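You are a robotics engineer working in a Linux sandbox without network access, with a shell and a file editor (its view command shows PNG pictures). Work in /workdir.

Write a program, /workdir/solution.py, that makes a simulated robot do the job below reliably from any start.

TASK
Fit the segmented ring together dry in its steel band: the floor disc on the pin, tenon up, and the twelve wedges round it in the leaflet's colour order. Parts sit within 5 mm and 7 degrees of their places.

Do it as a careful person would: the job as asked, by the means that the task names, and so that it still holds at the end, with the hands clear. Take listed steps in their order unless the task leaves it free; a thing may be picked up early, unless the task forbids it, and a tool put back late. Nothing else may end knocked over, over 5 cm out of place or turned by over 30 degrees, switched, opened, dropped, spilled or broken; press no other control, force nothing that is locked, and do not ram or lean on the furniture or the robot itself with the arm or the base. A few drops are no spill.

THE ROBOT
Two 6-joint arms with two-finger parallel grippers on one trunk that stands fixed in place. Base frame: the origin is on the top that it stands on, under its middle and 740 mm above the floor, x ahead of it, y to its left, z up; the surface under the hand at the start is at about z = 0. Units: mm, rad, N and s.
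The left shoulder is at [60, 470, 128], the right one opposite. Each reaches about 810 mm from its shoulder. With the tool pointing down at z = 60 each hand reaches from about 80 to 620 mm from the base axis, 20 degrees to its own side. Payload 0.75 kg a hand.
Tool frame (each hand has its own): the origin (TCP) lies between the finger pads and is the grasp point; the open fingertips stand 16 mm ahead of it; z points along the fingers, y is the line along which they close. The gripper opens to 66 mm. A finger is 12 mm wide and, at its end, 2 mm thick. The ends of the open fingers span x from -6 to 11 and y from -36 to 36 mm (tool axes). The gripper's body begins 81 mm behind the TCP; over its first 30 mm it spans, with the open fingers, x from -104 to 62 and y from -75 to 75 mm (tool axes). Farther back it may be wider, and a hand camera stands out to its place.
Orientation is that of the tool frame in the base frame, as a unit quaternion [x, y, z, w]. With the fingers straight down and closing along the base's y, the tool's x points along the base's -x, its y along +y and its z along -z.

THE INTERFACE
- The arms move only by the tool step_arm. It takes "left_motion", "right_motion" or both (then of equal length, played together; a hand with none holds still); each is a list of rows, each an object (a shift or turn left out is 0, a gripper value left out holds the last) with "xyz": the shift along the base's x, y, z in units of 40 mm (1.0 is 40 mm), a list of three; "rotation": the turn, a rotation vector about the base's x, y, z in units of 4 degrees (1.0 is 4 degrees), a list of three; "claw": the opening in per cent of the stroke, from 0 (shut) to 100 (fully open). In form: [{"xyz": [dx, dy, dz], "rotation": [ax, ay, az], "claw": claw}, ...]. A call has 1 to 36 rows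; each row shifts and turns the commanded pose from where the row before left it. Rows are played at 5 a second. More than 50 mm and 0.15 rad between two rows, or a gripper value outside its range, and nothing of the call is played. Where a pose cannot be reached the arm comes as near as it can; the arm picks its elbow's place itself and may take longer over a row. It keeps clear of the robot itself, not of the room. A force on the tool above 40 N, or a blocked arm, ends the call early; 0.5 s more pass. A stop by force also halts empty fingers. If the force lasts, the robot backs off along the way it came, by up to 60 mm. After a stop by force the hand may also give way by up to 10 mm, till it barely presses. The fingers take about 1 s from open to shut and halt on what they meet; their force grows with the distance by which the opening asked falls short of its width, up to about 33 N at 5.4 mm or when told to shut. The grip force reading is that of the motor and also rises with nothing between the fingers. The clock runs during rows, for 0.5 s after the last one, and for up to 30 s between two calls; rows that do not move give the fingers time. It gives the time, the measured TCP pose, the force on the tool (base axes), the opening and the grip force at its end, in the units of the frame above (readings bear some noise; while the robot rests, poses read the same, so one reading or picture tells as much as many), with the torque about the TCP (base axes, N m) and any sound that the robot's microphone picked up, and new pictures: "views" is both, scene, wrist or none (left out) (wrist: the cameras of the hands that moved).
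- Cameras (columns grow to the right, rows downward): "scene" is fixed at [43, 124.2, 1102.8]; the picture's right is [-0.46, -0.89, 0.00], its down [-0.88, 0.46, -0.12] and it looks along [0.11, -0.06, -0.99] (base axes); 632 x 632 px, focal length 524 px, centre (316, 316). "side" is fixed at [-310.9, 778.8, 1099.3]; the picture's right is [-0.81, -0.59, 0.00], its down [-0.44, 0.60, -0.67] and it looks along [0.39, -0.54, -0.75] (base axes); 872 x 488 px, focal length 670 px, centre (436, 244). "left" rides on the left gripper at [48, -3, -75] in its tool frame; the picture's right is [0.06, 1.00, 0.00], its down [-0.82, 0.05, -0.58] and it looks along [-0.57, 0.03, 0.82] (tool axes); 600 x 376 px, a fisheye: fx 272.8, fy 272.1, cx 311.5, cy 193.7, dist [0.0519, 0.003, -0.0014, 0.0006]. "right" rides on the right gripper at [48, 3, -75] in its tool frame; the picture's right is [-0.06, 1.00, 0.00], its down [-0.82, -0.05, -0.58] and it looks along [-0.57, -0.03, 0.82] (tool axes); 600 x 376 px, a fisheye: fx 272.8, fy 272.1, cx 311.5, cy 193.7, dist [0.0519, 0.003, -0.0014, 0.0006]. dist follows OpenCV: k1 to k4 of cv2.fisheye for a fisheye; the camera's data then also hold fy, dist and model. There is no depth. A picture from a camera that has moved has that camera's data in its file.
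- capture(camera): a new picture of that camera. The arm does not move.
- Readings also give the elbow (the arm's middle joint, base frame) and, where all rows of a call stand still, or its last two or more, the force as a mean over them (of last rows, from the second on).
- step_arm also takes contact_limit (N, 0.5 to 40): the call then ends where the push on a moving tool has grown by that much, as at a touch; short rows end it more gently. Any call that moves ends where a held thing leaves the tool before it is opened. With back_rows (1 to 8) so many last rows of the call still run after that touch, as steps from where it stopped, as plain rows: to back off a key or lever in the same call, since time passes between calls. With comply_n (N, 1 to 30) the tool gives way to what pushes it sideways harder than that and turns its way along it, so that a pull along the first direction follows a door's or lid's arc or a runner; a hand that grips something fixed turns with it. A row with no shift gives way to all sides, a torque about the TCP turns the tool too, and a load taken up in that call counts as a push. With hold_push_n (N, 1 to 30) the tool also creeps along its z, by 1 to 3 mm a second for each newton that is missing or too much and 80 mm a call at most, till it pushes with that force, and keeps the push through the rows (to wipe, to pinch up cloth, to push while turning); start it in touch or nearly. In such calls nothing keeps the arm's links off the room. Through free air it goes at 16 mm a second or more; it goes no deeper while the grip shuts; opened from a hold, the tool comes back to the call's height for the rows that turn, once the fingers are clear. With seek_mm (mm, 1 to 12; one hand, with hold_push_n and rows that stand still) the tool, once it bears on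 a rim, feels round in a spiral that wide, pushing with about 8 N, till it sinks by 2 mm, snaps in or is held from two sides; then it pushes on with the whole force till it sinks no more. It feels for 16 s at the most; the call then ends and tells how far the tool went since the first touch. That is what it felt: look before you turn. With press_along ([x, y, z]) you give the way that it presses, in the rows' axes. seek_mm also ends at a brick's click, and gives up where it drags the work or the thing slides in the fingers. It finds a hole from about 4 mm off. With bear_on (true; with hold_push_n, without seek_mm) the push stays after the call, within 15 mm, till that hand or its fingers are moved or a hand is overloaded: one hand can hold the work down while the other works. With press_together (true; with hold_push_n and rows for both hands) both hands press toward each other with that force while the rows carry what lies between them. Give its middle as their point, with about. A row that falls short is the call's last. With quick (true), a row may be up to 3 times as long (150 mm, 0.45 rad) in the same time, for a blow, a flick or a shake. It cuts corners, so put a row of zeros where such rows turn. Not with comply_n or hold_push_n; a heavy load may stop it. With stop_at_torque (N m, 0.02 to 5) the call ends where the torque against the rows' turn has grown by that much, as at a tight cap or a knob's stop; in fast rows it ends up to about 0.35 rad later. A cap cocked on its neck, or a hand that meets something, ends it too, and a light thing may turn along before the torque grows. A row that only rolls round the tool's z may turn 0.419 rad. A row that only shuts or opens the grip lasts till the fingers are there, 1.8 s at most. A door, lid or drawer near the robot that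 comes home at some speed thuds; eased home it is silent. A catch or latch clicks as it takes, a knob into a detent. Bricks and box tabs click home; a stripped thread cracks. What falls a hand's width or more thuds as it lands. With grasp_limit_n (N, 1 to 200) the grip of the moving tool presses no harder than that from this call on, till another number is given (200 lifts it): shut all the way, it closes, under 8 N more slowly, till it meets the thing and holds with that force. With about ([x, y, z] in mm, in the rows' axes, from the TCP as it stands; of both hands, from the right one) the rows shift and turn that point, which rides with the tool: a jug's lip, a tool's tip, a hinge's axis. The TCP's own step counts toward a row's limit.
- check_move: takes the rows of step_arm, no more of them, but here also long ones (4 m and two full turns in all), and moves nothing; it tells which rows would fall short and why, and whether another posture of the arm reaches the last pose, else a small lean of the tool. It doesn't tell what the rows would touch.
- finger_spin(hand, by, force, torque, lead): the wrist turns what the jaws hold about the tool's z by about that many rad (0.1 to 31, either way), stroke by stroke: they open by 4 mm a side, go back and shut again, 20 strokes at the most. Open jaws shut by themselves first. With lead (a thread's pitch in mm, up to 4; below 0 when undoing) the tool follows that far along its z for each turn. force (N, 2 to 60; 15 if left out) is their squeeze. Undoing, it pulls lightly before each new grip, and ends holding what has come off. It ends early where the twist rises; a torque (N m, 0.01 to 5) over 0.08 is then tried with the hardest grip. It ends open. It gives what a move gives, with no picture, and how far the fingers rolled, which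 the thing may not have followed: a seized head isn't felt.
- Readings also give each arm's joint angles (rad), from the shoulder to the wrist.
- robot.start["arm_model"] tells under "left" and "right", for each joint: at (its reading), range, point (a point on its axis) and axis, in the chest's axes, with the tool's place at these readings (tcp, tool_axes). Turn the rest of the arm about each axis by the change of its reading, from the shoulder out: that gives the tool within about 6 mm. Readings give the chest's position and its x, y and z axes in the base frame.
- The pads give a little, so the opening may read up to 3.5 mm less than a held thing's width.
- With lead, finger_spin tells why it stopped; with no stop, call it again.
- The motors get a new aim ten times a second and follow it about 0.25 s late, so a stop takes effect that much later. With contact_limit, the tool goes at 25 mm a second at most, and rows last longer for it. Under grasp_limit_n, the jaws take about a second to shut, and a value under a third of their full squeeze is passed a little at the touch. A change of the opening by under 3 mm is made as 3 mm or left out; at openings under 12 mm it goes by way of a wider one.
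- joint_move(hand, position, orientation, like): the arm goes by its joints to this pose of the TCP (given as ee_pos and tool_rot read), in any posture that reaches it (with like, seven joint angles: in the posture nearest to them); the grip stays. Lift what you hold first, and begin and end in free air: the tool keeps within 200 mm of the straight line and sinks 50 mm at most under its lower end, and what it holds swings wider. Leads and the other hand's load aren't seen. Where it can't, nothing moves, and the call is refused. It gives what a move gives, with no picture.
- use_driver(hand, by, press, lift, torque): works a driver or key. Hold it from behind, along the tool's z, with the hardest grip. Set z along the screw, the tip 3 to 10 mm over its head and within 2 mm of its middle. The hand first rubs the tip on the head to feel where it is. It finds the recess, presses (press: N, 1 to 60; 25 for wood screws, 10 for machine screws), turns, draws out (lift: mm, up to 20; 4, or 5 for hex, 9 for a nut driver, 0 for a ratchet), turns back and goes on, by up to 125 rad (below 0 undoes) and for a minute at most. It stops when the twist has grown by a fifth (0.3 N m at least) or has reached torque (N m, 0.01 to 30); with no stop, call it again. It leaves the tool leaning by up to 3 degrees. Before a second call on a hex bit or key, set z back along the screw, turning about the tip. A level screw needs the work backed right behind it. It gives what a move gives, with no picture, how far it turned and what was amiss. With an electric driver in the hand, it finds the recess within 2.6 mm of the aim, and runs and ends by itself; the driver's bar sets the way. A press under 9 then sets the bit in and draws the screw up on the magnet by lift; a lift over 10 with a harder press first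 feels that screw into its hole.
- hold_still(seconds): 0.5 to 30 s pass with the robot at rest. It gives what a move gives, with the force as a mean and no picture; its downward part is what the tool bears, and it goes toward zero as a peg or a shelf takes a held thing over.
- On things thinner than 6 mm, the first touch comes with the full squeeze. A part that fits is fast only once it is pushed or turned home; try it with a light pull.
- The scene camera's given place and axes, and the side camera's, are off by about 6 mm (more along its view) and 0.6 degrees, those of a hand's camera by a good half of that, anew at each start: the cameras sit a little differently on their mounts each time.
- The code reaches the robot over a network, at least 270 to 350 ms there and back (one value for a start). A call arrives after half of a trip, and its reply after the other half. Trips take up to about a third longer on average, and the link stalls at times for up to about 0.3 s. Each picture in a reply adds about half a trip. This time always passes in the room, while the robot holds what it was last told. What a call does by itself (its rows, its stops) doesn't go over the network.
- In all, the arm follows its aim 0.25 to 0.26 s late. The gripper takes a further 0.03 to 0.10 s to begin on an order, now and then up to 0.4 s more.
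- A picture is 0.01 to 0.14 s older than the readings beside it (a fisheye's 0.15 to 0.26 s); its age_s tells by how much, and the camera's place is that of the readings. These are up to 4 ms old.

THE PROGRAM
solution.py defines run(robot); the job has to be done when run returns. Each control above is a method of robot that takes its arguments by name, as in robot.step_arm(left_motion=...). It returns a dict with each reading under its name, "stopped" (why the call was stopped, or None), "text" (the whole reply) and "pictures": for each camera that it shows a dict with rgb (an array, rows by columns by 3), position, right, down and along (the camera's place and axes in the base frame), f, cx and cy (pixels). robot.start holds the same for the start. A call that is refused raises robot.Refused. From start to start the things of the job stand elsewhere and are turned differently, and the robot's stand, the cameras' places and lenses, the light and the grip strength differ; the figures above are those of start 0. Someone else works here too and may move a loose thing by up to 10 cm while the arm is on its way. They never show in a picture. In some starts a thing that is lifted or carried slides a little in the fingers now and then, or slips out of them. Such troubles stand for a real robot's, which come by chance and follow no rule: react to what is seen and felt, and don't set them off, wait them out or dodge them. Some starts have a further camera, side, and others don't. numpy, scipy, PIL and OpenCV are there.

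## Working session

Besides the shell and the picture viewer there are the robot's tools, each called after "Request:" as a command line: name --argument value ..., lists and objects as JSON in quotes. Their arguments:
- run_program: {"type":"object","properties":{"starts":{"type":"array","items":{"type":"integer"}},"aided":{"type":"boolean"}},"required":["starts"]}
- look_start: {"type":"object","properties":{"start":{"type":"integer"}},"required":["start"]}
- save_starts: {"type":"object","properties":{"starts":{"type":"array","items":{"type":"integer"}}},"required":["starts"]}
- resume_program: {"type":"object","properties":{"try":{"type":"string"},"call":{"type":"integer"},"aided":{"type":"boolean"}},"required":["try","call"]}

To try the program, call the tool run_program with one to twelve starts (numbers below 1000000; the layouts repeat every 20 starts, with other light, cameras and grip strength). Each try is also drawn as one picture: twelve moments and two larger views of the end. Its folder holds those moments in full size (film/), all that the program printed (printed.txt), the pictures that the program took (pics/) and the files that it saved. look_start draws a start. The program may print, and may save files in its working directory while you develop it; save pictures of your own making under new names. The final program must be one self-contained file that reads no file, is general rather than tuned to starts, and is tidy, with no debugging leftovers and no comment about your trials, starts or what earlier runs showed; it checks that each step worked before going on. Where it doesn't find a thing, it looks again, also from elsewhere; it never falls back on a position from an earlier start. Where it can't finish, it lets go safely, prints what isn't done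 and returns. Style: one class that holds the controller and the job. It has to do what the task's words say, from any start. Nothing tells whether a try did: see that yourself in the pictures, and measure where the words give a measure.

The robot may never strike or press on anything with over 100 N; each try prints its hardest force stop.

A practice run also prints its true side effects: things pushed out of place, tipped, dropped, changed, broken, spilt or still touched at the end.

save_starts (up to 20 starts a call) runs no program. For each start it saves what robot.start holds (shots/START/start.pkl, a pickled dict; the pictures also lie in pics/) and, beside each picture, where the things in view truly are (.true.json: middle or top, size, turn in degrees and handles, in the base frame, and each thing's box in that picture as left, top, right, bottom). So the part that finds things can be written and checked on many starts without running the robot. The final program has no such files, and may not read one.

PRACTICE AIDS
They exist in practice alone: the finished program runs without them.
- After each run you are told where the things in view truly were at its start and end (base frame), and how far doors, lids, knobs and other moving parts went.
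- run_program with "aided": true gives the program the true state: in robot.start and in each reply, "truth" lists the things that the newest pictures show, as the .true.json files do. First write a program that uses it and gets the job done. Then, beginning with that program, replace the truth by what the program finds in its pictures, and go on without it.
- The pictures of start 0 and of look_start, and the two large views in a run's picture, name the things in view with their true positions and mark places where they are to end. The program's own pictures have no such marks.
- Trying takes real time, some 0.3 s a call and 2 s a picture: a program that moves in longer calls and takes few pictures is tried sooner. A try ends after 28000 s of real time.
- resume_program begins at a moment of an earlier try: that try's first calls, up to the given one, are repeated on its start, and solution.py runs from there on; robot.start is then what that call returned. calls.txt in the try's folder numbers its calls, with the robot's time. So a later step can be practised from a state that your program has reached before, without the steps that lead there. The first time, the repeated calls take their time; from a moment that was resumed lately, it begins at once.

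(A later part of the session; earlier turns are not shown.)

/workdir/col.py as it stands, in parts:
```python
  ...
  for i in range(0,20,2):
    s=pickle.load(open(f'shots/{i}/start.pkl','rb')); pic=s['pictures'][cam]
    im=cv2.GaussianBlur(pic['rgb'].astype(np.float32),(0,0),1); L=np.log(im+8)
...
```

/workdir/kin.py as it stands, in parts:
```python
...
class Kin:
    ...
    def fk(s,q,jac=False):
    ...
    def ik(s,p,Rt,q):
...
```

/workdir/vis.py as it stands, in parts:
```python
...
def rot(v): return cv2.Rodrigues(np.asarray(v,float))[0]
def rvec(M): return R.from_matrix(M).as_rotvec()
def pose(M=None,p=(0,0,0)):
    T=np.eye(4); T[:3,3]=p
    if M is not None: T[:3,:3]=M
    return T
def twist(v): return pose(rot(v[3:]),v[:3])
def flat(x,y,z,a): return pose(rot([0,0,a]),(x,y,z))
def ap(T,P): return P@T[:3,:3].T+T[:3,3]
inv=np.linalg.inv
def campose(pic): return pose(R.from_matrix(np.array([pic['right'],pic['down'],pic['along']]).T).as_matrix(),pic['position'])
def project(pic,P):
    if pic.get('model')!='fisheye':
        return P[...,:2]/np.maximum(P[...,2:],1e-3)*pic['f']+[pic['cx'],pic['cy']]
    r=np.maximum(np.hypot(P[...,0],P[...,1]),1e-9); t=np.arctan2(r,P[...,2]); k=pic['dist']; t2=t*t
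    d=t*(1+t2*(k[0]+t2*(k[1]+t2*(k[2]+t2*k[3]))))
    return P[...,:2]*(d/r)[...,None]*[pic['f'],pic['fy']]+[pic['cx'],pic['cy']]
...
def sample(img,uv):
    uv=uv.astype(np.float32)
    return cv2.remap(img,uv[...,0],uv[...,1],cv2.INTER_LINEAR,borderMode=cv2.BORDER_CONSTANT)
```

```bash
cd /workdir; cat >> vis.py <<'E'
TINT=dict(table=(0,0),maple=(0.31,-0.08),padauk=(1.08,-0.19),walnut=(0.51,-0.09),plate=(0.01,0.32),grey=(0.18,0.17))
def prep(pic):
    v=dict(pic); v['T']=campose(pic)
    rgb=pic['rgb'].astype(np.float32); v['im']=rgb
    L=np.log(cv2.GaussianBlur(rgb,(0,0),0.8)+8)
    F=np.dstack([L[...,0]-L[...,1],L[...,2]-L[...,1],L[...,1]])
    g=(F[...,0]<-0.08)&(F[...,1]<-0.08)&(F[...,2]>4.2)
    ref=np.median(F[g],0) if g.sum()>500 else np.array([-0.16,-0.22,5.0])
    F-=ref.astype(np.float32); v['F']=F
    dark=((np.abs(F[...,0]-0.19)<0.13)&(np.abs(F[...,1]-0.15)<0.13)&(F[...,2]<-0.6)).astype(np.uint8)
    dark=cv2.morphologyEx(dark,cv2.MORPH_OPEN,np.ones((5,5),np.uint8))
    v['dark']=dark
    v['free']=1-cv2.dilate(dark,cv2.getStructuringElement(cv2.MORPH_ELLIPSE,(7,7))).astype(np.float32)
    return v
def like(F,name):
    d=[(F[...,0]-a)**2+(F[...,1]-b)**2 for a,b in TINT.values()]
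    e=np.exp(-(d-np.min(d,0))/0.02)
    return e[list(TINT).index(name)]/e.sum(0)
def measure(v,uv,n,reach,kind):
    """offset along n (outward) of the edge, weight"""
    t=np.arange(-reach-4,reach+4.01,0.5)
    pts=uv[:,None]+t[None,:,None]*n[:,None]
    tg=np.stack([-n[:,1],n[:,0]],1)[:,None]
    im=(sample(v['im'],pts)+sample(v['im'],pts+tg)+sample(v['im'],pts-tg))/3
    F=sample(v['F'],pts); ok=sample(v['free'],pts)>0.99
    sh=lambda A,k:A[:,8+k:A.shape[1]-8+k]
    if kind=='ridge':
        g=im.min(2); s=(sh(g,0)+sh(g,1)+sh(g,-1))/3-np.maximum(sh(g,7),sh(g,-7)); s=np.maximum(s,0)/40
        s*=np.exp(-((sh(F,0)[...,0]-0.15)**2+(sh(F,0)[...,1]-0.2)**2)/0.05)
        fine=(sh(g,0)+sh(g,1)+sh(g,-1)+sh(g,2)+sh(g,-2))/5
    else:
        d=sh(im,2)+sh(im,1)-sh(im,-1)-sh(im,-2); fine=np.linalg.norm(d,axis=2)
        lum=sh(im,0).mean(2)+30
        if isinstance(kind,tuple):
            P=like(F,kind[0]); s=np.maximum(-d.mean(2),0)/lum*4*sh(P,5)*sh(P,-5)
        else:
            P=like(F,kind); s=np.minimum(fine/lum*2,1+0.1*fine/lum)*np.maximum(sh(P,-6)-sh(P,6),0)
    peak=(fine>=np.roll(fine,1,1))&(fine>np.roll(fine,-1,1)); peak[:,[0,-1]]=False
    tt=t[8:-8]; s=np.minimum(s,1.5)*peak*sh(ok,0)*sh(ok,3)*sh(ok,-3)*np.exp(-0.5*(tt/reach)**2)
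    k=np.clip(s.argmax(1),1,len(tt)-2); i=np.arange(len(k))
    a,b,c=fine[i,k-1],fine[i,k],fine[i,k+1]
    off=tt[k]+0.25*np.clip((a-c)/np.minimum(a-2*b+c,-1e-6),-2,2)
    w=np.minimum(s[i,k],1); return off,w*(w>0.2)
def circle(r,z,n):
    a=np.arange(n)*2*np.pi/n; o=np.stack([np.cos(a),np.sin(a),0*a],1)
    return o*r+[0,0,z],np.stack([-o[:,1],o[:,0],0*a],1),o
def observe(v,Tco,P,Tn,O,reach,kind):
    """Tco: object->camera. returns idx, target uv, normal, weight"""
    Pc=ap(Tco,P); uv=project(v,Pc); d=project(v,ap(Tco,P+0.5*Tn))-uv
    n=np.stack([d[:,1],-d[:,0]],1); n/=np.maximum(np.linalg.norm(n,axis=1),1e-9)[:,None]
    n*=np.sign(((project(v,ap(Tco,P+0.5*O))-uv)*n).sum(1))[:,None]
    h,w=v['im'].shape[:2]
    i=np.nonzero((uv[:,0]>3)&(uv[:,0]<w-4)&(uv[:,1]>3)&(uv[:,1]<h-4)&(Pc[:,2]>10))[0]
    if not len(i): return i,uv[i],n[i],np.zeros(0)
    off,wt=measure(v,uv[i],n[i],reach,kind); k=wt>0; i=i[k]
    return i,uv[i]+off[k,None]*n[i],n[i],wt[k]
def wedge_corners(L=52.,W=30.,H=24.):
    l=L/2-W*np.tan(np.pi/12)
    q=np.array([[W/2,-L/2],[W/2,L/2],[-W/2,l],[-W/2,-l]])
    return np.array([[*p,z] for z in (0,H) for p in q])
def wedge_edges(eye,n=8,dims=(52.,30.,24.),vis=None):
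    """x outward, origin at the bottom. returns silhouette and crease samples (P,T,O)"""
    C=wedge_corners(*dims); S=[];K=[]; u=((np.arange(n)+0.5)/n*0.84+0.08)[:,None]; Z=np.array([0,0,1.])
    nr=[np.cross(C[(i+1)%4]-C[i],Z) for i in range(4)]; nr=[x/np.linalg.norm(x) for x in nr]
    C0=wedge_corners(); see=[(eye-C0[i])@nr[i]/np.linalg.norm(eye-C0[i]) for i in range(4)]
    def add(L,a,b,o): d=(b-a)/np.linalg.norm(b-a); L.append((a+u*(b-a),np.tile(d,(n,1)),np.tile(o,(n,1))))
    for i in range(4):
        j=(i+1)%4
        if see[i]<=0.02: add(S,C[4+i],C[4+j],nr[i])
        else:
            add(S,C[i],C[j],-Z)
            if see[i]>0.15: add(K,C[4+i],C[4+j],nr[i])
        if see[i]>0.1 and see[j]<0: add(S,C[j],C[4+j],(C[j]-C[i])/np.linalg.norm(C[j]-C[i]))
        if see[j]>0.1 and see[i]<0: add(S,C[j],C[4+j],(C[j]-C[(j+1)%4])/np.linalg.norm(C[j]-C[(j+1)%4]))
    cat=lambda L:[np.vstack(x) for x in zip(*L)] if L else [np.zeros((0,3))]*3
    return cat(S),cat(K)
E
cat > ba.py <<'E'
import pickle,sys
from vis import *
from scipy.optimize import least_squares
np.set_printoptions(precision=2,suppress=True,linewidth=200)
run=sys.argv[1]; yawoff=np.radians(float(sys.argv[2]))
st,log=pickle.load(open(f'runs/{run}/log.pkl','rb'))
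G=dict(cx=312,cy=68,Rb=104.,hb=28.,Rp=120.,hp=20.,L=52.,W=30.,H=24.)
views=[]
for h,tag,s,q,r in log:
    if tag=='cal' or (tag=='claw' and r['left_opening']<1):
        v=prep(r['pictures'][h]); v['r']=r; v['h']=h; v['C']=v['T'].copy(); views.append(v)
W=[(t['name'].split()[0],flat(*t['centre'][:2],0,np.radians(t['yaw'])+yawoff)) for t in st['truth'] if 'wedge' in t['name']]
keys=list(G)
def models(G,v,wed):
    Tp=flat(G['cx'],G['cy'],0,0); M=[]
    M.append((Tp,circle(G['Rb'],G['hb'],180),'ridge')); M.append((Tp,circle(G['Rp'],G['hp'],180),'plate'))
    if wed:
        for c,T in W:
            eye=ap(inv(T),v['eye'])
            if np.linalg.norm(eye)>300: continue
            S,K=wedge_edges(eye,5,(G['L'],G['W'],G['H'])); M.append((T,S,c))
            if len(K[0]): M.append((T,K,(c,)))
    return M
def res(G,v,C,wed,obs):
    out=[]
    for (T,E,k),(i,uv,n,w) in zip(models(G,v,wed),obs):
        out.append(((project(v,ap(inv(C)@T,E[0][i]))-uv)*n).sum(1)*w)
    return np.concatenate(out)
for it,(reach,wed,geo) in enumerate([(40,0,0),(25,0,0),(12,0,1),(10,0,1),(16,1,0),(14,1,1),(10,1,1),(6,1,1),(4,1,1),(3,1,1),(3,1,1)]):
    for v in views:
        v['eye']=v['C'][:3,3].copy()
        v['obs']=[observe(v,inv(v['C'])@T,*E,reach,k) for T,E,k in models(G,v,wed)]
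    for inner in range(3):
        N=len(keys); H=np.zeros((N+6*len(views),)*2); g=np.zeros(len(H)); allr=[]
        for a,v in enumerate(views):
            def f(x):
                G2={k:G[k]+x[j] for j,k in enumerate(keys)}; C=v['C']@twist(x[N:])
                return res(G2,v,C,wed,v['obs'])
            r0=f(np.zeros(N+6)); e=np.r_[np.full(N+3,1e-2),[1e-4]*3]
            Jm=np.array([(f(np.eye(N+6)[j]*e[j])-r0)/e[j] for j in range(N+6)]).T
            w=1/(1+(r0/(reach/6))**2); ix=np.r_[:N,N+6*a:N+6*a+6]
            H[np.ix_(ix,ix)]+=Jm.T@(Jm*w[:,None]); g[ix]+=Jm.T@(w*r0); allr.append(r0)
            D=inv(v['T'])@v['C']; d=np.r_[D[:3,3],rvec(D[:3,:3])]; pw=1/np.array([10,10,10,.05,.05,.05])**2*(1 if wed else 30)
            H[ix[N:],ix[N:]]+=pw; g[ix[N:]]+=pw*d
        H[np.arange(N),np.arange(N)]+=(1e-3 if wed else 30) if geo else 1e9
        x=-np.linalg.solve(H,g)
        for j,k in enumerate(keys): G[k]+=x[j]
        for a,v in enumerate(views): v['C']=v['C']@twist(x[N+6*a:N+6*a+6])
    print(it,np.array(list(G.values())),np.median(np.abs(np.concatenate(allr))),sum(map(len,allr)))
print(keys,np.sqrt(np.diag(inv(H))[:N])*0.3)
ims=[]
for v in views:
    im=cv2.resize(v['rgb'][:,:,::-1],None,fx=1,fy=1)
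    for (T,E,k),o in zip(models(G,v,1),v['obs']):
        for p in project(v,ap(inv(v['C'])@T,E[0])): cv2.circle(im,tuple(np.round(p).astype(int)),1,(255,0,255),-1)
    ims.append(im)
    print(v['h'],v['C'][:3,3]-v['T'][:3,3],np.degrees(rvec(v['C'][:3,:3]@v['T'][:3,:3].T)),np.degrees(rvec(v['T'][:3,:3].T@v['C'][:3,:3])))
cv2.imwrite('tmp/a.png',np.vstack([np.hstack(ims[i:i+3]) for i in (0,17)]))
pickle.dump((G,[(v['h'],v['r'],v['C']) for v in views]),open(f'tmp/ba_{run}.pkl','wb'))
E
time python3 ba.py 005_start0 -90
```

```text
0 [312.  68. 104.  28. 120.  20.  52.  30.  24.] 0.5707026830012448 5545
1 [312.  68. 104.  28. 120.  20.  52.  30.  24.] 0.3726826515725229 5573
2 [310.42  70.75 101.6   27.27 117.65  18.04  52.    30.    24.  ] 0.19417632871006796 5444
3 [309.21  72.31 100.99  26.67 116.93  17.71  52.    30.    24.  ] 0.17536112244950208 5428
4 [309.21  72.31 100.99  26.67 116.93  17.71  52.    30.    24.  ] 0.3157999393266203 6702
5 [308.4   70.76 102.22  24.59 118.45  14.71  51.9   29.07  22.53] 0.30833285988990616 6762
6 [308.04  70.53 102.46  24.47 118.68  15.22  52.2   29.43  22.71] 0.19902462787698127 6657
7 [307.82  70.32 102.32  24.66 118.48  15.84  52.63  29.57  22.88] 0.1308622681575975 6424
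8 [307.8   70.26 102.22  24.56 118.36  15.88  52.95  29.63  22.88] 0.09272199825175358 6188
9 [307.87  70.18 102.14  24.53 118.27  15.9   52.93  29.65  22.89] 0.08104286096022423 6032
10 [307.93  70.15 102.12  24.46 118.25  15.83  53.01  29.68  22.87] 0.07908967733455083 6019
['cx', 'cy', 'Rb', 'hb', 'Rp', 'hp', 'L', 'W', 'H'] [0.05 0.05 0.05 0.09 0.06 0.1  0.1  0.04 0.07]
left [-3.55  0.24  0.39] [-2.09 -1.35  0.5 ] [-1.22 -1.48 -1.66]
left [-4.52 -2.01  0.25] [-0.92 -2.15  0.6 ] [-2.29  0.71 -0.27]
left [-3.6  -2.58  1.38] [-0.96 -2.07  0.38] [-1.44  1.66  0.71]
left [-4.22 -2.35  1.13] [-2.45 -1.81  0.36] [-1.35  2.66  0.73]
left [ 0.35 -7.4   4.03] [-0.74 -1.85 -2.16] [ 1.73 -0.31  2.36]
left [-1.99 -4.47  1.88] [-1.1  -1.95 -0.46] [0.71 1.55 1.53]
left [-2.43 -2.06  1.27] [-1.53 -1.42 -0.54] [-1.6   0.77  1.22]
left [-6.75 -2.1   0.32] [-1.92 -1.54  0.2 ] [-2.2  -0.58 -0.96]
left [-8.35 -2.95  0.98] [-1.59 -1.87 -0.1 ] [-1.1  -1.83 -1.21]
left [-7.89 -6.    1.54] [-1.79 -2.1   0.37] [ 0.68 -1.47 -2.27]
left [-5.84 -7.99  2.61] [-0.69 -1.78  0.49] [ 1.08 -0.93 -1.36]
left [-7.11 -4.01  2.57] [-1.23 -2.13  0.75] [ 0.16 -1.82 -1.81]
left [-4.66 -5.27  3.9 ] [-1.49 -1.82  0.51] [ 1.61 -1.06 -1.44]
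left [-8.66 -6.32  4.54] [-1.78 -1.71  0.17] [ 2.21 -0.65 -0.89]
left [-5.52  0.01  1.07] [-2.11 -1.9   0.23] [-0.6  -2.05 -1.89]
left [-3.25  1.14  0.67] [-1.25 -1.74 -1.63] [-1.63 -1.88  1.03]
left [-4.13 -0.99  1.27] [-1.87 -1.3  -0.02] [-1.32 -1.47 -1.14]
right [ 4.36 -2.94  1.17] [-2.56 -0.43 -1.13] [ 1.88 -2.12 -0.05]
right [ 3.61 -3.06  0.75] [-2.72  0.07 -1.58] [ 2.69 -0.72  1.46]
right [ 3.96 -2.89  0.79] [-3.01 -0.42 -1.75] [1.96 0.79 2.8 ]
right [ 2.02 -2.14 -1.56] [-2.33 -0.83 -1.97] [ 0.66 -3.09 -0.18]
right [ 3.49 -1.45 -2.11] [-2.87 -0.9  -1.59] [-1.06 -3.22 -0.36]
right [ 3.91 -0.8  -2.6 ] [-2.88  0.17 -1.74] [-2.17 -2.57 -0.15]
right [ 4.85 -1.71 -3.26] [-3.09 -0.54 -2.4 ] [-2.92 -0.42  2.62]
right [ 2.78 -2.22 -4.73] [-2.23 -1.45 -1.74] [-2.55 -1.88 -0.25]
right [ 1.26 -0.14 -1.29] [-2.4  -0.98 -2.8 ] [ 0.18 -3.73  0.78]
right [ 2.75 -2.4   1.  ] [-2.33 -0.25 -2.09] [ 2.5  -0.11  1.89]
real	0m20.770s
user	0m20.458s
sys	0m0.438s
```

View /workdir/tmp/a.png

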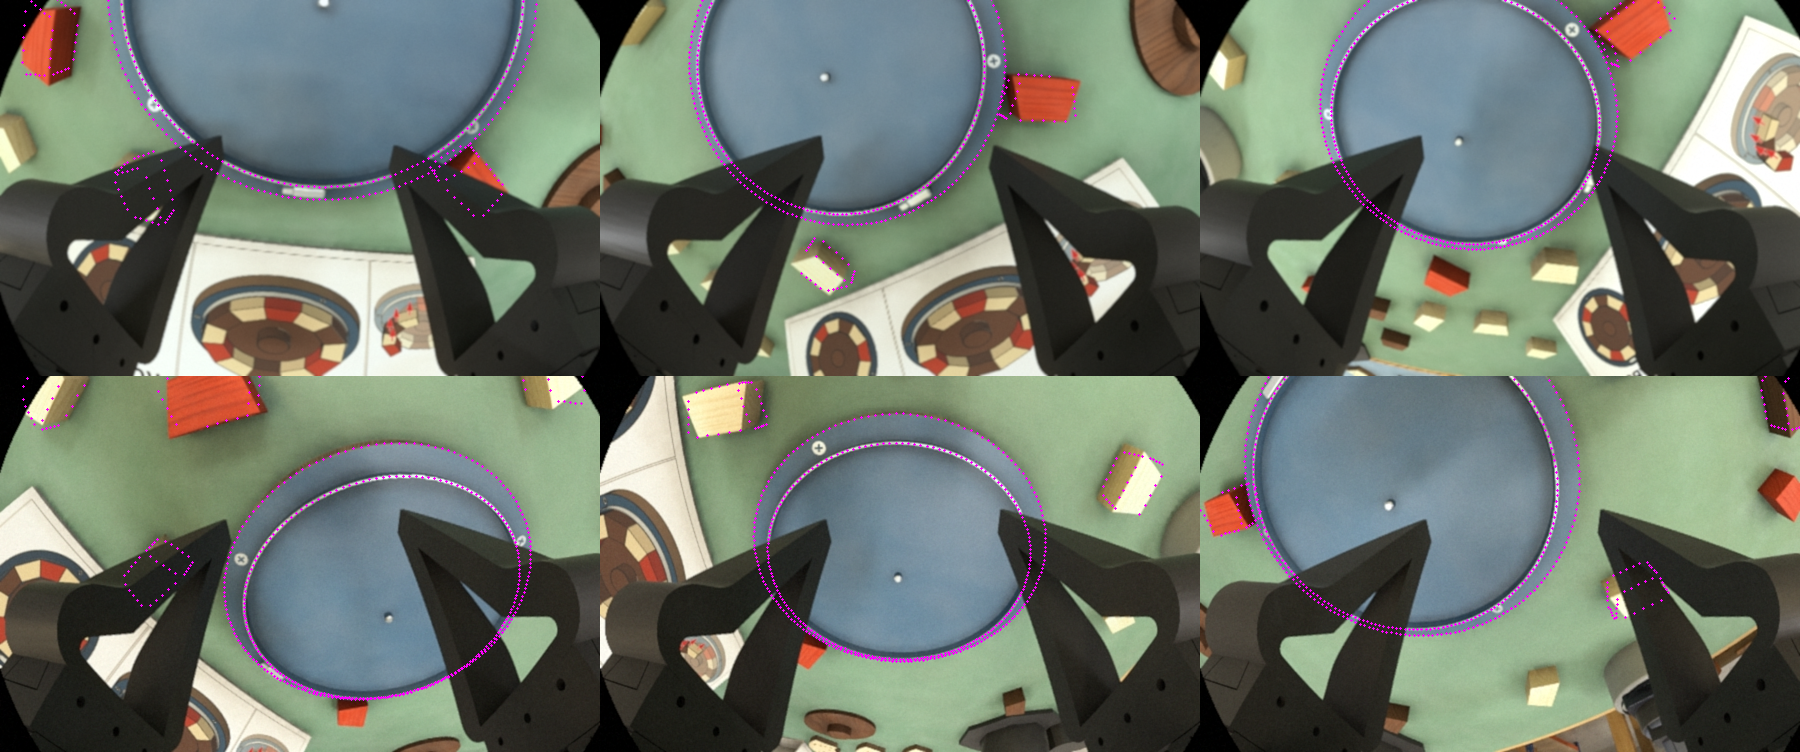

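```bash
cd /workdir; python3 ba.py 005_start20 90 | sed -n '10,13p'; python3 ba.py 005_start0 90 | tail -n +9
```

```text
9 [308.24  69.67 101.74  25.77 117.81  17.28  51.27  29.61  23.3 ] 0.0844951370713389 6925
10 [308.24  69.67 101.73  25.78 117.81  17.29  51.27  29.62  23.3 ] 0.08231066122659551 6923
['cx', 'cy', 'Rb', 'hb', 'Rp', 'hp', 'L', 'W', 'H'] [0.02 0.03 0.02 0.05 0.03 0.06 0.03 0.03 0.04]
left [-11.33  -6.75   2.54] [-1.39 -2.33  1.03] [-2.23 -0.63 -1.74]
8 [308.14  69.7  101.8   25.96 117.88  17.33  51.14  29.48  23.18] 0.08910254787403733 6577
9 [308.12  69.7  101.8   25.94 117.88  17.36  51.16  29.51  23.17] 0.08216654728621334 6527
10 [308.12  69.7  101.8   25.96 117.87  17.38  51.16  29.51  23.17] 0.08059325096346229 6515
['cx', 'cy', 'Rb', 'hb', 'Rp', 'hp', 'L', 'W', 'H'] [0.03 0.03 0.03 0.06 0.03 0.07 0.04 0.03 0.05]
left [-5.21 -2.7   1.48] [-1.41 -1.85  0.56] [-1.76 -0.92 -1.34]
left [-3.73 -1.93  0.7 ] [-1.09 -1.94  0.82] [-2.23  0.57 -0.57]
left [-3.33 -2.45  1.77] [-1.2  -1.95  0.55] [-1.65  1.61  0.48]
left [-3.38 -3.23  2.29] [-2.43 -1.79 -0.01] [-1.36  2.48  1.05]
left [-2.1  -6.49  4.56] [-0.98 -1.82  0.24] [1.53 1.3  0.56]
left [-2.57 -5.23  3.09] [-0.97 -1.98  0.5 ] [0.68 2.04 0.69]
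left [-3.01 -3.72  2.22] [-1.52 -1.49  0.48] [-1.62  1.4   0.42]
left [-6.06 -2.94  1.4 ] [-1.97 -1.52  0.57] [-2.17 -0.4  -1.29]
left [-7.   -3.26  2.4 ] [-1.81 -1.79  0.6 ] [-0.93 -1.56 -1.88]
left [-7.53 -6.15  2.48] [-1.77 -2.09  0.39] [ 0.67 -1.44 -2.27]
left [-4.52 -7.61  3.69] [-0.86 -1.34  0.59] [ 1.15 -0.5  -1.15]
left [-6.81 -4.44  3.41] [-1.16 -2.13  0.9 ] [ 0.11 -1.72 -1.93]
left [-5.04 -5.03  4.92] [-1.63 -1.96  0.57] [ 1.75 -1.13 -1.56]
left [-8.37 -6.7   5.56] [-1.76 -1.73  0.18] [ 2.2  -0.67 -0.92]
left [-6.58 -3.18  2.18] [-1.46 -2.17  0.52] [-1.15 -1.51 -1.87]
left [-5.09 -1.77  1.65] [-1.33 -1.73  0.61] [-2.02 -0.64 -0.81]
left [-5.08 -2.98  2.15] [-1.6  -1.59  0.44] [-1.59 -0.97 -1.35]
right [ 2.97 -2.63  2.05] [-2.54 -0.49 -1.74] [ 1.82 -2.5   0.42]
right [ 3.63 -3.18  1.62] [-2.68  0.03 -1.62] [ 2.66 -0.77  1.46]
right [ 3.78 -3.43  1.52] [-2.89 -0.48 -1.79] [1.94 0.66 2.75]
right [ 3.42 -2.75 -0.2 ] [-2.39 -0.66 -1.67] [ 0.84 -2.85 -0.35]
right [ 3.73 -1.96 -1.41] [-2.75 -0.97 -1.65] [-1.12 -3.15 -0.23]
right [ 3.4  -2.18 -2.76] [-2.6  -0.26 -1.5 ] [-2.25 -2.01 -0.09]
right [ 7.06 -2.23 -1.97] [-3.08 -0.06 -1.87] [-3.01 -0.48  1.91]
right [ 3.29 -1.93 -3.64] [-2.23 -1.44 -2.02] [-2.61 -2.07 -0.05]
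right [ 3.98 -3.16 -0.08] [-2.49 -1.05 -1.44] [ 0.17 -3.03 -0.39]
right [ 3.3  -2.45  1.87] [-2.3  -0.22 -1.94] [ 2.44 -0.03  1.78]
```

```bash
cd /workdir; cat > cal.py <<'E'
import pickle,sys
from vis import *
from kin import Kin,J
from scipy.optimize import least_squares
np.set_printoptions(precision=2,suppress=True,linewidth=200)
for run in ('005_start0','005_start20'):
  st,log=pickle.load(open(f'runs/{run}/log.pkl','rb'))
  G,V=pickle.load(open(f'tmp/ba_{run}.pkl','rb'))
  for hand in ('left','right'):
    k=Kin(st,hand); D=[]
    for h,r,C in V:
        if h!=hand: continue
        T=pose(R.from_quat(r[h+'_tool_rot']).as_matrix(),r[h+'_ee_pos'])
        q=k.ik(T[:3,3],T[:3,:3],np.array(r[h+'_joint angles'])[J])
        D.append((q,inv(T)@campose(r['pictures'][h]),C,T))
    X0=D[0][1].copy(); X0[:3,3]=np.mean([d[1][:3,3] for d in D],0); X0[:3,:3]=R.from_matrix([d[1][:3,:3] for d in D]).mean().as_matrix()
    print(run,hand,'X',X0[:3,3],np.degrees(rvec(X0[:3,:3])),'sd',np.std([d[1][:3,3] for d in D],0))
    for name,sb in (('joints',1e-4),('joints+base',1)):
        sig=np.r_[[0.04]*6,[4]*3,[0.01]*3,np.r_[[10]*3,[.03]*3]*sb]
        def errs(x):
            out=[]
            for q,X,C,T in D:
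                p,M=k.fk(q+x[:6]); P=twist(x[12:])@pose(M,p)@X0@twist(x[6:12])
                a=P@inv(X0); b=C@inv(X0)
                out.append(np.r_[a[:3,3]-b[:3,3],np.degrees(rvec(a[:3,:3]@b[:3,:3].T))])
            return np.array(out)
        s=least_squares(lambda x:np.r_[(errs(x)/[.7,.7,.7,.25,.25,.25]).ravel(),x/sig],np.zeros(18),x_scale=sig)
        print('  ',name,np.degrees(s.x[:6]),s.x[6:9],np.degrees(s.x[9:12]),s.x[12:15],np.degrees(s.x[15:]),'\n       rms',errs(s.x).std(0))
        if name=='joints' and run=='005_start0' and hand=='left': print(errs(s.x))
E
python3 cal.py
```

```text
005_start0 left X [ 48.15  -2.91 -74.42] [-28.1  -26.45  83.58] sd [0.45 0.43 0.15]
   joints [ 1.03 -0.73  0.86 -0.78 -2.27  1.65] [ 2.24  0.09 -1.85] [-0.03 -0.03 -0.19] [-0.  0. -0.] [-0. -0.  0.] 
       rms [0.59 0.84 0.59 0.25 0.21 0.09]
[[-0.3  -1.21  0.3  -0.02 -0.07  0.02]
 [ 0.28 -1.59  0.44  0.12 -0.16 -0.01]
 [ 0.8  -0.91 -0.22  0.04  0.09  0.04]
 [ 1.05 -0.36  0.1   0.66  0.21 -0.07]
 [-0.27  0.56 -0.86 -0.29  0.1   0.23]
 [ 0.43  0.34  0.19 -0.25  0.3   0.  ]
 [ 0.19  1.41 -0.43 -0.02  0.05 -0.02]
 [ 0.56  0.79  0.25  0.06  0.03 -0.21]
 [ 0.05  0.3   0.2   0.08  0.04 -0.03]
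 [ 0.2  -0.38  1.47  0.03 -0.08 -0.02]
 [-1.25 -0.27  0.83 -0.51 -0.56  0.04]
 [-0.14 -0.86  0.42  0.06  0.24  0.06]
 [-0.73 -0.27 -0.66  0.41 -0.1  -0.02]
 [ 1.1   1.34 -0.57 -0.03  0.37 -0.12]
 [ 0.53 -0.95 -0.18  0.12  0.07 -0.01]
 [ 0.18  0.39 -0.63 -0.02  0.17  0.06]
 [-0.17  0.22 -0.53  0.02 -0.15  0.09]]
   joints+base [ 0.73  0.32 -0.11 -0.83 -2.16  0.99] [ 2.03  0.71 -3.07] [-0.01 -0.04 -0.15] [-3.48 -0.72  2.06] [-0.23 -0.1   0.41] 
       rms [0.44 0.3  0.21 0.27 0.19 0.08]
005_start0 right X [ 48.24   3.05 -74.64] [-26.89 -28.52  90.17] sd [0.61 0.46 0.16]
   joints [-0.1   1.14 -1.   -1.63  2.25  1.66] [-0.87  2.25 -3.75] [-0.31 -0.01  0.14] [0. 0. 0.] [-0. -0.  0.] 
       rms [0.59 0.54 0.56 0.11 0.23 0.1 ]
   joints+base [-0.2   0.95  0.12 -1.2   1.96  2.15] [-0.57  1.52 -3.01] [-0.31 -0.01  0.17] [3.12 0.63 2.11] [ 0.37 -0.65  0.67] 
       rms [0.48 0.22 0.34 0.09 0.23 0.1 ]
005_start20 left X [ 47.92  -3.05 -74.5 ] [-28.06 -26.46  83.68] sd [0.43 0.45 0.16]
   joints [ 1.1  -0.65  0.79 -0.95 -2.23  2.2 ] [-1.13 -3.57 -6.05] [-0.38 -0.05 -0.18] [-0.  0. -0.] [-0. -0.  0.] 
       rms [0.46 0.73 0.7  0.16 0.12 0.22]
   joints+base [ 0.87 -0.01 -0.1  -1.07 -2.18  1.62] [-1.3  -3.2  -6.91] [-0.36 -0.07 -0.14] [-3.71 -0.12  0.69] [0.05 0.16 0.41] 
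       rms [0.32 0.27 0.41 0.16 0.1  0.22]
005_start20 right X [ 48.23   2.6  -74.5 ] [-26.85 -28.53  90.26] sd [0.54 0.48 0.15]
   joints [-0.02  1.06 -1.1  -1.76  2.41  1.76] [ 0.65 -0.11 -8.69] [-0.21 -0.19 -0.01] [0. 0. 0.] [-0. -0.  0.] 
       rms [0.59 0.47 0.4  0.12 0.21 0.17]
   joints+base [-0.08  0.67 -0.01 -1.36  1.95  2.25] [ 0.95 -1.04 -7.64] [-0.22 -0.19  0.01] [ 2.73 -0.53  1.42] [ 0.01 -0.46  0.6 ] 
       rms [0.46 0.2  0.26 0.12 0.21 0.15]
```

```bash
cd /workdir; python3 - <<'E'
import re
s=open('vis.py').read()
s=s.replace("""    else:
        d=sh(im,2)""","""    elif kind=='finger':
        d=sh(im,2)+sh(im,1)-sh(im,-1)-sh(im,-2); fine=d.mean(2); ok[:]=True
        D=sample(v['dark'].astype(np.float32),pts); s=np.clip(fine/60,0,1)*sh(D,-7)*(1-sh(D,5))
    else:
        d=sh(im,2)""")
open('vis.py','w').write(s)
E
cat > fing.py <<'E'
import pickle,sys
from vis import *
from scipy.optimize import least_squares
np.set_printoptions(precision=2,suppress=True,linewidth=200)
X0={'left':pose(rot(np.radians([-28.07,-26.42,83.6])),[48,-3,-74.5]),'right':pose(rot(np.radians([-26.84,-28.5,90.21])),[48,3,-74.6])}
groups=[]
for run in ('005_start0','005_start20'):
    st,log=pickle.load(open(f'runs/{run}/log.pkl','rb'))
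    groups.append(('left',[(prep(r['pictures'][h]),r['left_opening']) for h,tag,s,q,r in log if tag=='claw' and r['left_opening']>5]))
    groups.append(('right',[(prep(r['pictures'][h]),r['right_opening']) for h,tag,s,q,r in log if h=='right' and tag=='cal'][:3]))
for i in range(1,12):
    s=pickle.load(open(f'shots/{i}/start.pkl','rb'))
    for h in ('left','right'): groups.append((h,[(prep(s['pictures'][h]),66.)]))
M0=np.array([14,12,6,1,-6,-8,0,  0,0.])
def edges(m,op):
    out=[]
    for sg in (1,-1):
        pts=np.array([[m[0],m[1],-9],[m[2],m[3],16],[-m[2],m[7],16],[m[5],m[6],-9]])*[1,sg,1]+[0,sg*(op+m[8])/2,0]
        for a,b,o,n in ((0,1,[1,0,0],14),(1,2,[0,-sg,0],8),(2,3,[0,-sg,0],14)):
            u=np.linspace(0.15,0.85,n)[:,None]; d=pts[b]-pts[a]
            out.append((pts[a]+u*d,np.tile(d/np.linalg.norm(d),(n,1)),np.tile(o,(n,1))))
    return [np.vstack(x) for x in zip(*out)]
m=M0.copy(); x=np.zeros((len(groups),6))
for reach in (30,20,12,8,5,3,3):
    obs=[[observe(v,inv(X0[h]@twist(x[g])),*edges(m,op),reach,'finger') for v,op in vs] for g,(h,vs) in enumerate(groups)]
    def f(z,parts=False):
        mm=z[:9]; xx=z[9:].reshape(-1,6); out=[]
        for g,(h,vs) in enumerate(groups):
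            for (v,op),(i,uv,n,w) in zip(vs,obs[g]):
                out.append(((project(v,ap(inv(X0[h]@twist(xx[g])),edges(mm,op)[0][i]))-uv)*n).sum(1)*w)
        if parts: return np.concatenate(out)
        return np.r_[np.concatenate(out),(xx/[4,4,4,.006,.006,.006]).ravel()*0.3,(mm-M0)/5*(.3 if reach<15 else 10)]
    s=least_squares(f,np.r_[m,x.ravel()],loss='soft_l1',f_scale=reach/8,max_nfev=6,x_scale='jac')
    m=s.x[:9]; x=s.x[9:].reshape(-1,6); r=f(s.x,1); print(reach,m,len(r),np.median(abs(r)))
for g in range(len(groups)): print(groups[g][0],x[g,:3],np.degrees(x[g,3:]),len(obs[g][0][0]))
ims=[]
for g,k in ((0,0),(0,2),(1,0),(6,0)):
    h,vs=groups[g]; v,op=vs[k]; im=cv2.resize(v['rgb'][100:230,170:440,::-1],None,fx=3,fy=3,interpolation=cv2.INTER_CUBIC)
    for p in project(v,ap(inv(X0[h]@twist(x[g])),edges(m,op)[0])): cv2.circle(im,tuple(np.round((p-[170,100])*3+1).astype(int)),1,(255,0,255),-1)
    ims.append(im)
cv2.imwrite('tmp/a.png',np.vstack([np.hstack(ims[:2]),np.hstack(ims[2:])]))
E
time python3 fing.py
```

```text
30 [13.75 10.97  6.14  0.31 -6.   -7.55  0.32  0.26  0.1 ] 2580 1.4127673567741121
20 [13.67 10.7   6.23 -0.06 -6.   -7.52  0.37  0.29  0.07] 2603 1.1260956313279864
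12 [12.23  8.    6.27 -0.72 -6.   -9.5   0.79  0.58  0.24] 2597 0.23325964541203548
8 [ 10.56  11.44   5.17   0.03  -6.   -12.06   1.7   -0.12   0.54] 2594 0.10860341704347169
5 [  8.17  13.83   5.09  -0.27  -6.   -15.45   2.21  -0.48   0.74] 2579 0.07649987972226624
3 [  9.5   12.93   5.19  -0.27  -6.   -14.13   2.12  -0.35   0.67] 2563 0.06879475450795158
3 [  9.45  13.08   5.19  -0.28  -6.   -14.1    2.09  -0.37   0.71] 2567 0.06743338857592175
left [ 1.76  4.1  -1.43] [ 0.    0.04 -0.05] 62
right [-0.22  4.38 -0.18] [-0.12 -0.21  0.14] 56
left [-2.03  0.13 -5.63] [-0.67  0.15 -0.34] 68
right [ 0.98  2.42 -6.45] [-0.25 -0.39  0.07] 68
left [ 0.91  6.77 -2.28] [0.04 0.36 0.03] 71
right [3.8  6.14 2.67] [ 0.2  -0.27  0.25] 69
left [4.38 1.99 7.17] [-0.05  0.29 -0.  ] 72
right [-0.97  4.84 -6.26] [-0.24 -0.27  0.09] 72
left [-1.18  1.99  0.88] [ 0.01  0.46 -0.07] 65
right [ 3.52  4.98 -0.44] [-0.05 -0.2  -0.11] 63
left [0.81 4.19 0.25] [-0.27  0.38 -0.16] 66
right [-2.93  4.77  4.22] [ 0.17 -0.17  0.1 ] 68
left [-1.42  1.45  6.06] [0.01 0.14 0.04] 57
right [-0.99  4.74  6.92] [ 0.25 -0.35 -0.2 ] 64
left [5.28 6.   1.  ] [0.36 0.28 0.2 ] 70
right [-0.03  5.23  9.01] [-0.12 -0.23  0.24] 72
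left [-2.59  2.   11.41] [-0.16  0.43  0.11] 65
right [ 4.11  2.85 -5.15] [ 0.13 -0.26 -0.05] 70
left [0.96 0.28 9.11] [-0.16  0.29  0.12] 72
right [-4.1   2.49  8.42] [-0.19 -0.42 -0.21] 72
left [-0.19  6.01  1.99] [0.09 0.36 0.25] 72
right [-0.3   0.4   0.74] [-0.32 -0.08  0.5 ] 72
left [-2.01  2.69 -2.96] [-0.12  0.07 -0.28] 72
right [0.06 7.43 6.55] [-0.02 -0.13  0.  ] 72
left [-1.13  7.7   4.97] [0.2  0.44 0.01] 72
right [2.07 0.77 1.75] [ 0.21 -0.2   0.11] 72
real	0m32.934s
user	0m35.607s
sys	0m0.460s
```

View /workdir/tmp/a.png

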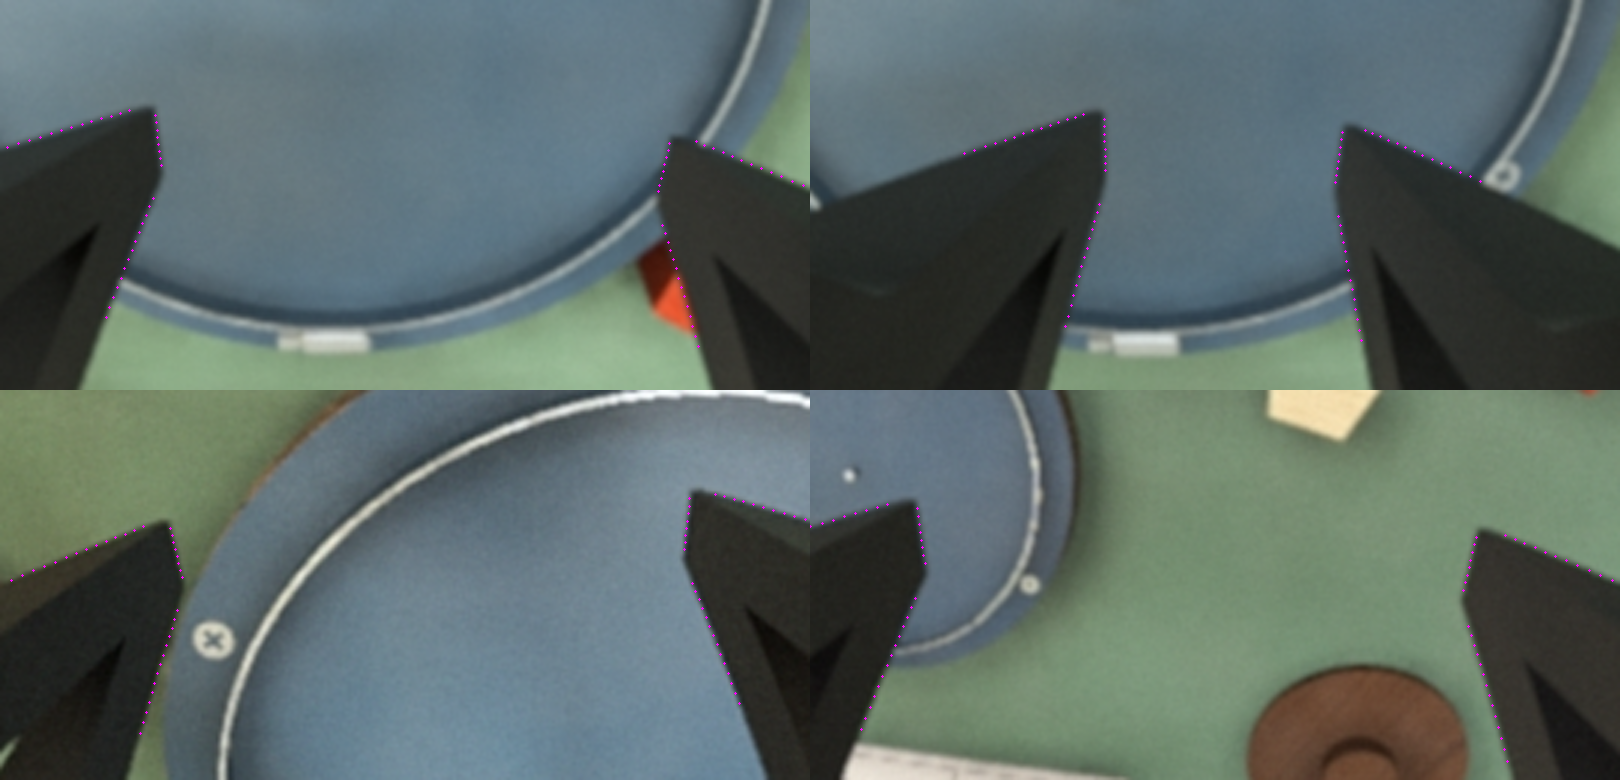

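```bash
cd /workdir; cat > exp_steps.py <<'E'
import pickle,time
def run(robot):
    st=robot.start; log=[]
    robot.step_arm(right_motion=[{'xyz':[0,-0.8,0]}]*8)
    h='left'; k=Kin(st,h)
    cp=np.array(st[h+'_ee_pos']); cR=R.from_quat(st[h+'_tool_rot']).as_matrix()
    qc=k.ik(cp,cR,np.array(st[h+'_joint angles'])[J])
    def goq(q,tag,n=1,still=0,**kw):
        nonlocal qc,cp,cR
        rows=[]
        for i in range(n):
            p,M=k.fk(qc+(q-qc)*(i+1)/n)
            rows.append({'xyz':list((p-cp)/40),'rotation':list(R.from_matrix(M@cR.T).as_rotvec(degrees=True)/4)}); cp,cR=p,M
        r=robot.step_arm(**{h+'_motion':rows+[{}]*still},**kw); qc=q.copy()
        log.append((tag,qc.copy(),n,still,r)); return r
    D=R.from_quat([0,1,0,0]).as_matrix()
    rng=np.random.default_rng(1)
    for P,pics in (([340,110,75],True),([380,20,75],False),([250,230,75],False)):
        q0=k.ik(np.array(P,float),D,qc)
        goq(q0,'big',20,2,views='wrist')
        amp=np.array([10,22,22,14,14,14])*1e-3
        for s,n in ((1.5,1),(-1.5,1),(1.5,1),(-1.5,3),(1.5,3),(-1.5,1)):
            goq(q0+s*amp,'sq',n,0); goq(qc,'rest')
        for a in list(np.arange(-1.35,1.5,0.15))+list(np.arange(1.35,-1.0,-0.15)): goq(q0+a*amp,'ramp')
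        for i in range(14): goq(q0+rng.uniform(-1.5,1.5,6)*amp,'rnd',1,2,**({'views':'wrist'} if pics else {}))
    pickle.dump((st,log),open('log.pkl','wb'))
    print('.'*1500)
E
cat kin.py exp_steps.py > solution.py
```

```text
(no output)
```

Request:
run_program --starts '[4,12]'

```text
start 4: the program crashed; ended at 10 s after 5 calls; force stops 0; side effects: none; picture: runs/006_start4/film.png
truly, at the start (base frame, mm): walnut floor disc middle [510.0, 340.0, 12.0], turned -53.0 degrees; maple wedge middle [370.0, -233.0, 12.0], turned -18.0 degrees; padauk wedge middle [239.0, -186.0, 12.0], turned -56.0 degrees; walnut wedge middle [273.0, -108.0, 12.0], turned -108.0 degrees; maple wedge middle [448.0, -87.0, 12.0], turned -157.0 degrees; padauk wedge middle [507.0, 45.0, 12.0], turned 95.0 degrees; walnut wedge middle [346.0, -100.0, 12.0], turned -30.0 degrees; maple wedge middle [439.0, -320.0, 12.0], turned -94.0 degrees; maple wedge middle [273.0, -255.0, 12.0], turned -15.0 degrees; walnut wedge middle [97.0, 244.0, 12.0], turned -115.0 degrees; maple wedge middle [232.0, 236.0, 12.0], turned 9.0 degrees; maple wedge middle [163.0, 20.0, 12.0], turned 64.0 degrees; padauk wedge middle [308.0, 261.0, 12.0], turned -14.0 degrees; leaflet middle [651.0, 3.0, 133.0], turned -90.0 degrees; small plywood quarter middle [396.0, 600.0, 6.0], turned -90.0 degrees; small plywood quarter middle [291.0, 600.0, 6.0], turned -90.0 degrees
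truly, at the end (base frame, mm): walnut floor disc middle [510.0, 340.0, 12.0], turned -53.0 degrees; maple wedge middle [370.0, -233.0, 12.0], turned -18.0 degrees; padauk wedge middle [239.0, -186.0, 12.0], turned -56.0 degrees; walnut wedge middle [273.0, -108.0, 12.0], turned -108.0 degrees; maple wedge middle [448.0, -87.0, 12.0], turned -157.0 degrees; padauk wedge middle [507.0, 45.0, 12.0], turned 95.0 degrees; walnut wedge middle [346.0, -100.0, 12.0], turned -30.0 degrees; maple wedge middle [439.0, -320.0, 12.0], turned -94.0 degrees; maple wedge middle [273.0, -255.0, 12.0], turned -15.0 degrees; walnut wedge middle [97.0, 244.0, 12.0], turned -115.0 degrees; maple wedge middle [232.0, 236.0, 12.0], turned 9.0 degrees; maple wedge middle [163.0, 20.0, 12.0], turned 64.0 degrees; padauk wedge middle [308.0, 261.0, 12.0], turned -14.0 degrees; leaflet middle [651.0, 3.0, 133.0], turned -90.0 degrees; t-nut board middle [338.0, -665.0, 9.0], turned -90.0 degrees
Traceback (most recent call last):
  File "solution.py", line 51, in run
    goq(q0+s*amp,'sq',n,0); goq(qc,'rest')
    ~~~^^^^^^^^^^^^^^^^^^^
  File "solution.py", line 42, in goq
    r=robot.step_arm(**{h+'_motion':rows+[{}]*still},**kw); qc=q.copy()
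Refused: row 1 steps farther than a row can; nothing moved

start 12: the program crashed; ended at 10 s after 5 calls; force stops 0; side effects: none; picture: runs/006_start12/film.png
truly, at the start (base frame, mm): walnut floor disc middle [353.0, 333.0, 12.0], turned -101.0 degrees; maple wedge middle [116.0, -198.0, 12.0], turned 165.0 degrees; padauk wedge middle [280.0, -94.0, 12.0], turned -74.0 degrees; walnut wedge middle [157.0, -137.0, 12.0], turned 156.0 degrees; maple wedge middle [518.0, -313.0, 12.0], turned 85.0 degrees; padauk wedge middle [324.0, -185.0, 12.0], turned 83.0 degrees; walnut wedge middle [412.0, -211.0, 12.0], turned -137.0 degrees; maple wedge middle [365.0, -91.0, 12.0], turned 7.0 degrees; maple wedge middle [319.0, -332.0, 12.0], turned -141.0 degrees; walnut wedge middle [475.0, -30.0, 12.0], turned 82.0 degrees; maple wedge middle [456.0, 201.0, 12.0], turned -142.0 degrees; maple wedge middle [108.0, 166.0, 12.0], turned -90.0 degrees; padauk wedge middle [183.0, 123.0, 12.0], turned -67.0 degrees; leaflet middle [627.0, 2.0, 133.0], turned -89.0 degrees
truly, at the end (base frame, mm): walnut floor disc middle [353.0, 333.0, 12.0], turned -101.0 degrees; maple wedge middle [116.0, -198.0, 12.0], turned 165.0 degrees; padauk wedge middle [280.0, -94.0, 12.0], turned -74.0 degrees; walnut wedge middle [157.0, -137.0, 12.0], turned 156.0 degrees; maple wedge middle [518.0, -313.0, 12.0], turned 85.0 degrees; padauk wedge middle [324.0, -185.0, 12.0], turned 83.0 degrees; walnut wedge middle [412.0, -211.0, 12.0], turned -137.0 degrees; maple wedge middle [365.0, -91.0, 12.0], turned 7.0 degrees; maple wedge middle [319.0, -332.0, 12.0], turned -141.0 degrees; walnut wedge middle [475.0, -30.0, 12.0], turned 82.0 degrees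; maple wedge middle [456.0, 201.0, 12.0], turned -142.0 degrees; maple wedge middle [108.0, 166.0, 12.0], turned -90.0 degrees; padauk wedge middle [183.0, 123.0, 12.0], turned -67.0 degrees; leaflet middle [627.0, 2.0, 133.0], turned -89.0 degrees; t-nut board middle [338.0, -665.0, 9.0], turned -90.0 degrees
Traceback (most recent call last):
  File "solution.py", line 51, in run
    goq(q0+s*amp,'sq',n,0); goq(qc,'rest')
    ~~~^^^^^^^^^^^^^^^^^^^
  File "solution.py", line 42, in goq
    r=robot.step_arm(**{h+'_motion':rows+[{}]*still},**kw); qc=q.copy()
Refused: row 1 steps farther than a row can; nothing moved
```

```bash
cd /workdir; ls runs; cat > an.py <<'E'
import pickle,sys
from vis import *
from kin import *
np.set_printoptions(precision=1,suppress=True,linewidth=200,floatmode='fixed',sign=' ')
st,log=pickle.load(open(f'runs/{sys.argv[1]}/log.pkl','rb')); k=Kin(st,'left')
def meas(r):
    q=np.array(r['left_joint angles'])[J]; p,M,Jm=k.fk(q,True)
    return q+Jm[:3].T@np.linalg.solve(Jm[:3]@Jm[:3].T+np.eye(3)*(0.1/0.001)**2,r['left_ee_pos']-p)
for i,(tag,qc,n,still,r) in enumerate(log):
    q=meas(r)
    if tag=='big': q0=qc; pq=q
    if int(sys.argv[2])<=i<int(sys.argv[3]): print(tag.ljust(4),n,'%5.1f'%((qc-q0)[1]*1e3),'lag',' '.join('%5.1f'%x for x in (qc-q)*1e3),'  dq',' '.join('%5.1f'%x for x in (q-pq)*1e3))
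    pq=q
E
python3 an.py 006_start4 0 49
```

```text
002_start1
003_start0
004_start0
005_start0
005_start20
006_start12
006_start4Traceback (most recent call last):
  File "/workdir/an.py", line 5, in <module>
    st,log=pickle.load(open(f'runs/{sys.argv[1]}/log.pkl','rb')); k=Kin(st,'left')
                       ~~~~^^^^^^^^^^^^^^^^^^^^^^^^^^^^^^^^^^^^
FileNotFoundError: [Errno 2] No such file or directory: 'runs/006_start4/log.pkl'
```

```bash
cd /workdir; sed -i 's/        rows=\[\]/        rows=[]; n=max(n,int(np.ceil(np.linalg.norm(k.fk(q)[0]-cp)\/40)),int(np.ceil(R.from_matrix(k.fk(q)[1]@cR.T).magnitude()\/0.12)))/' exp_steps.py; cat kin.py exp_steps.py > solution.py
```

```text
(no output)
```

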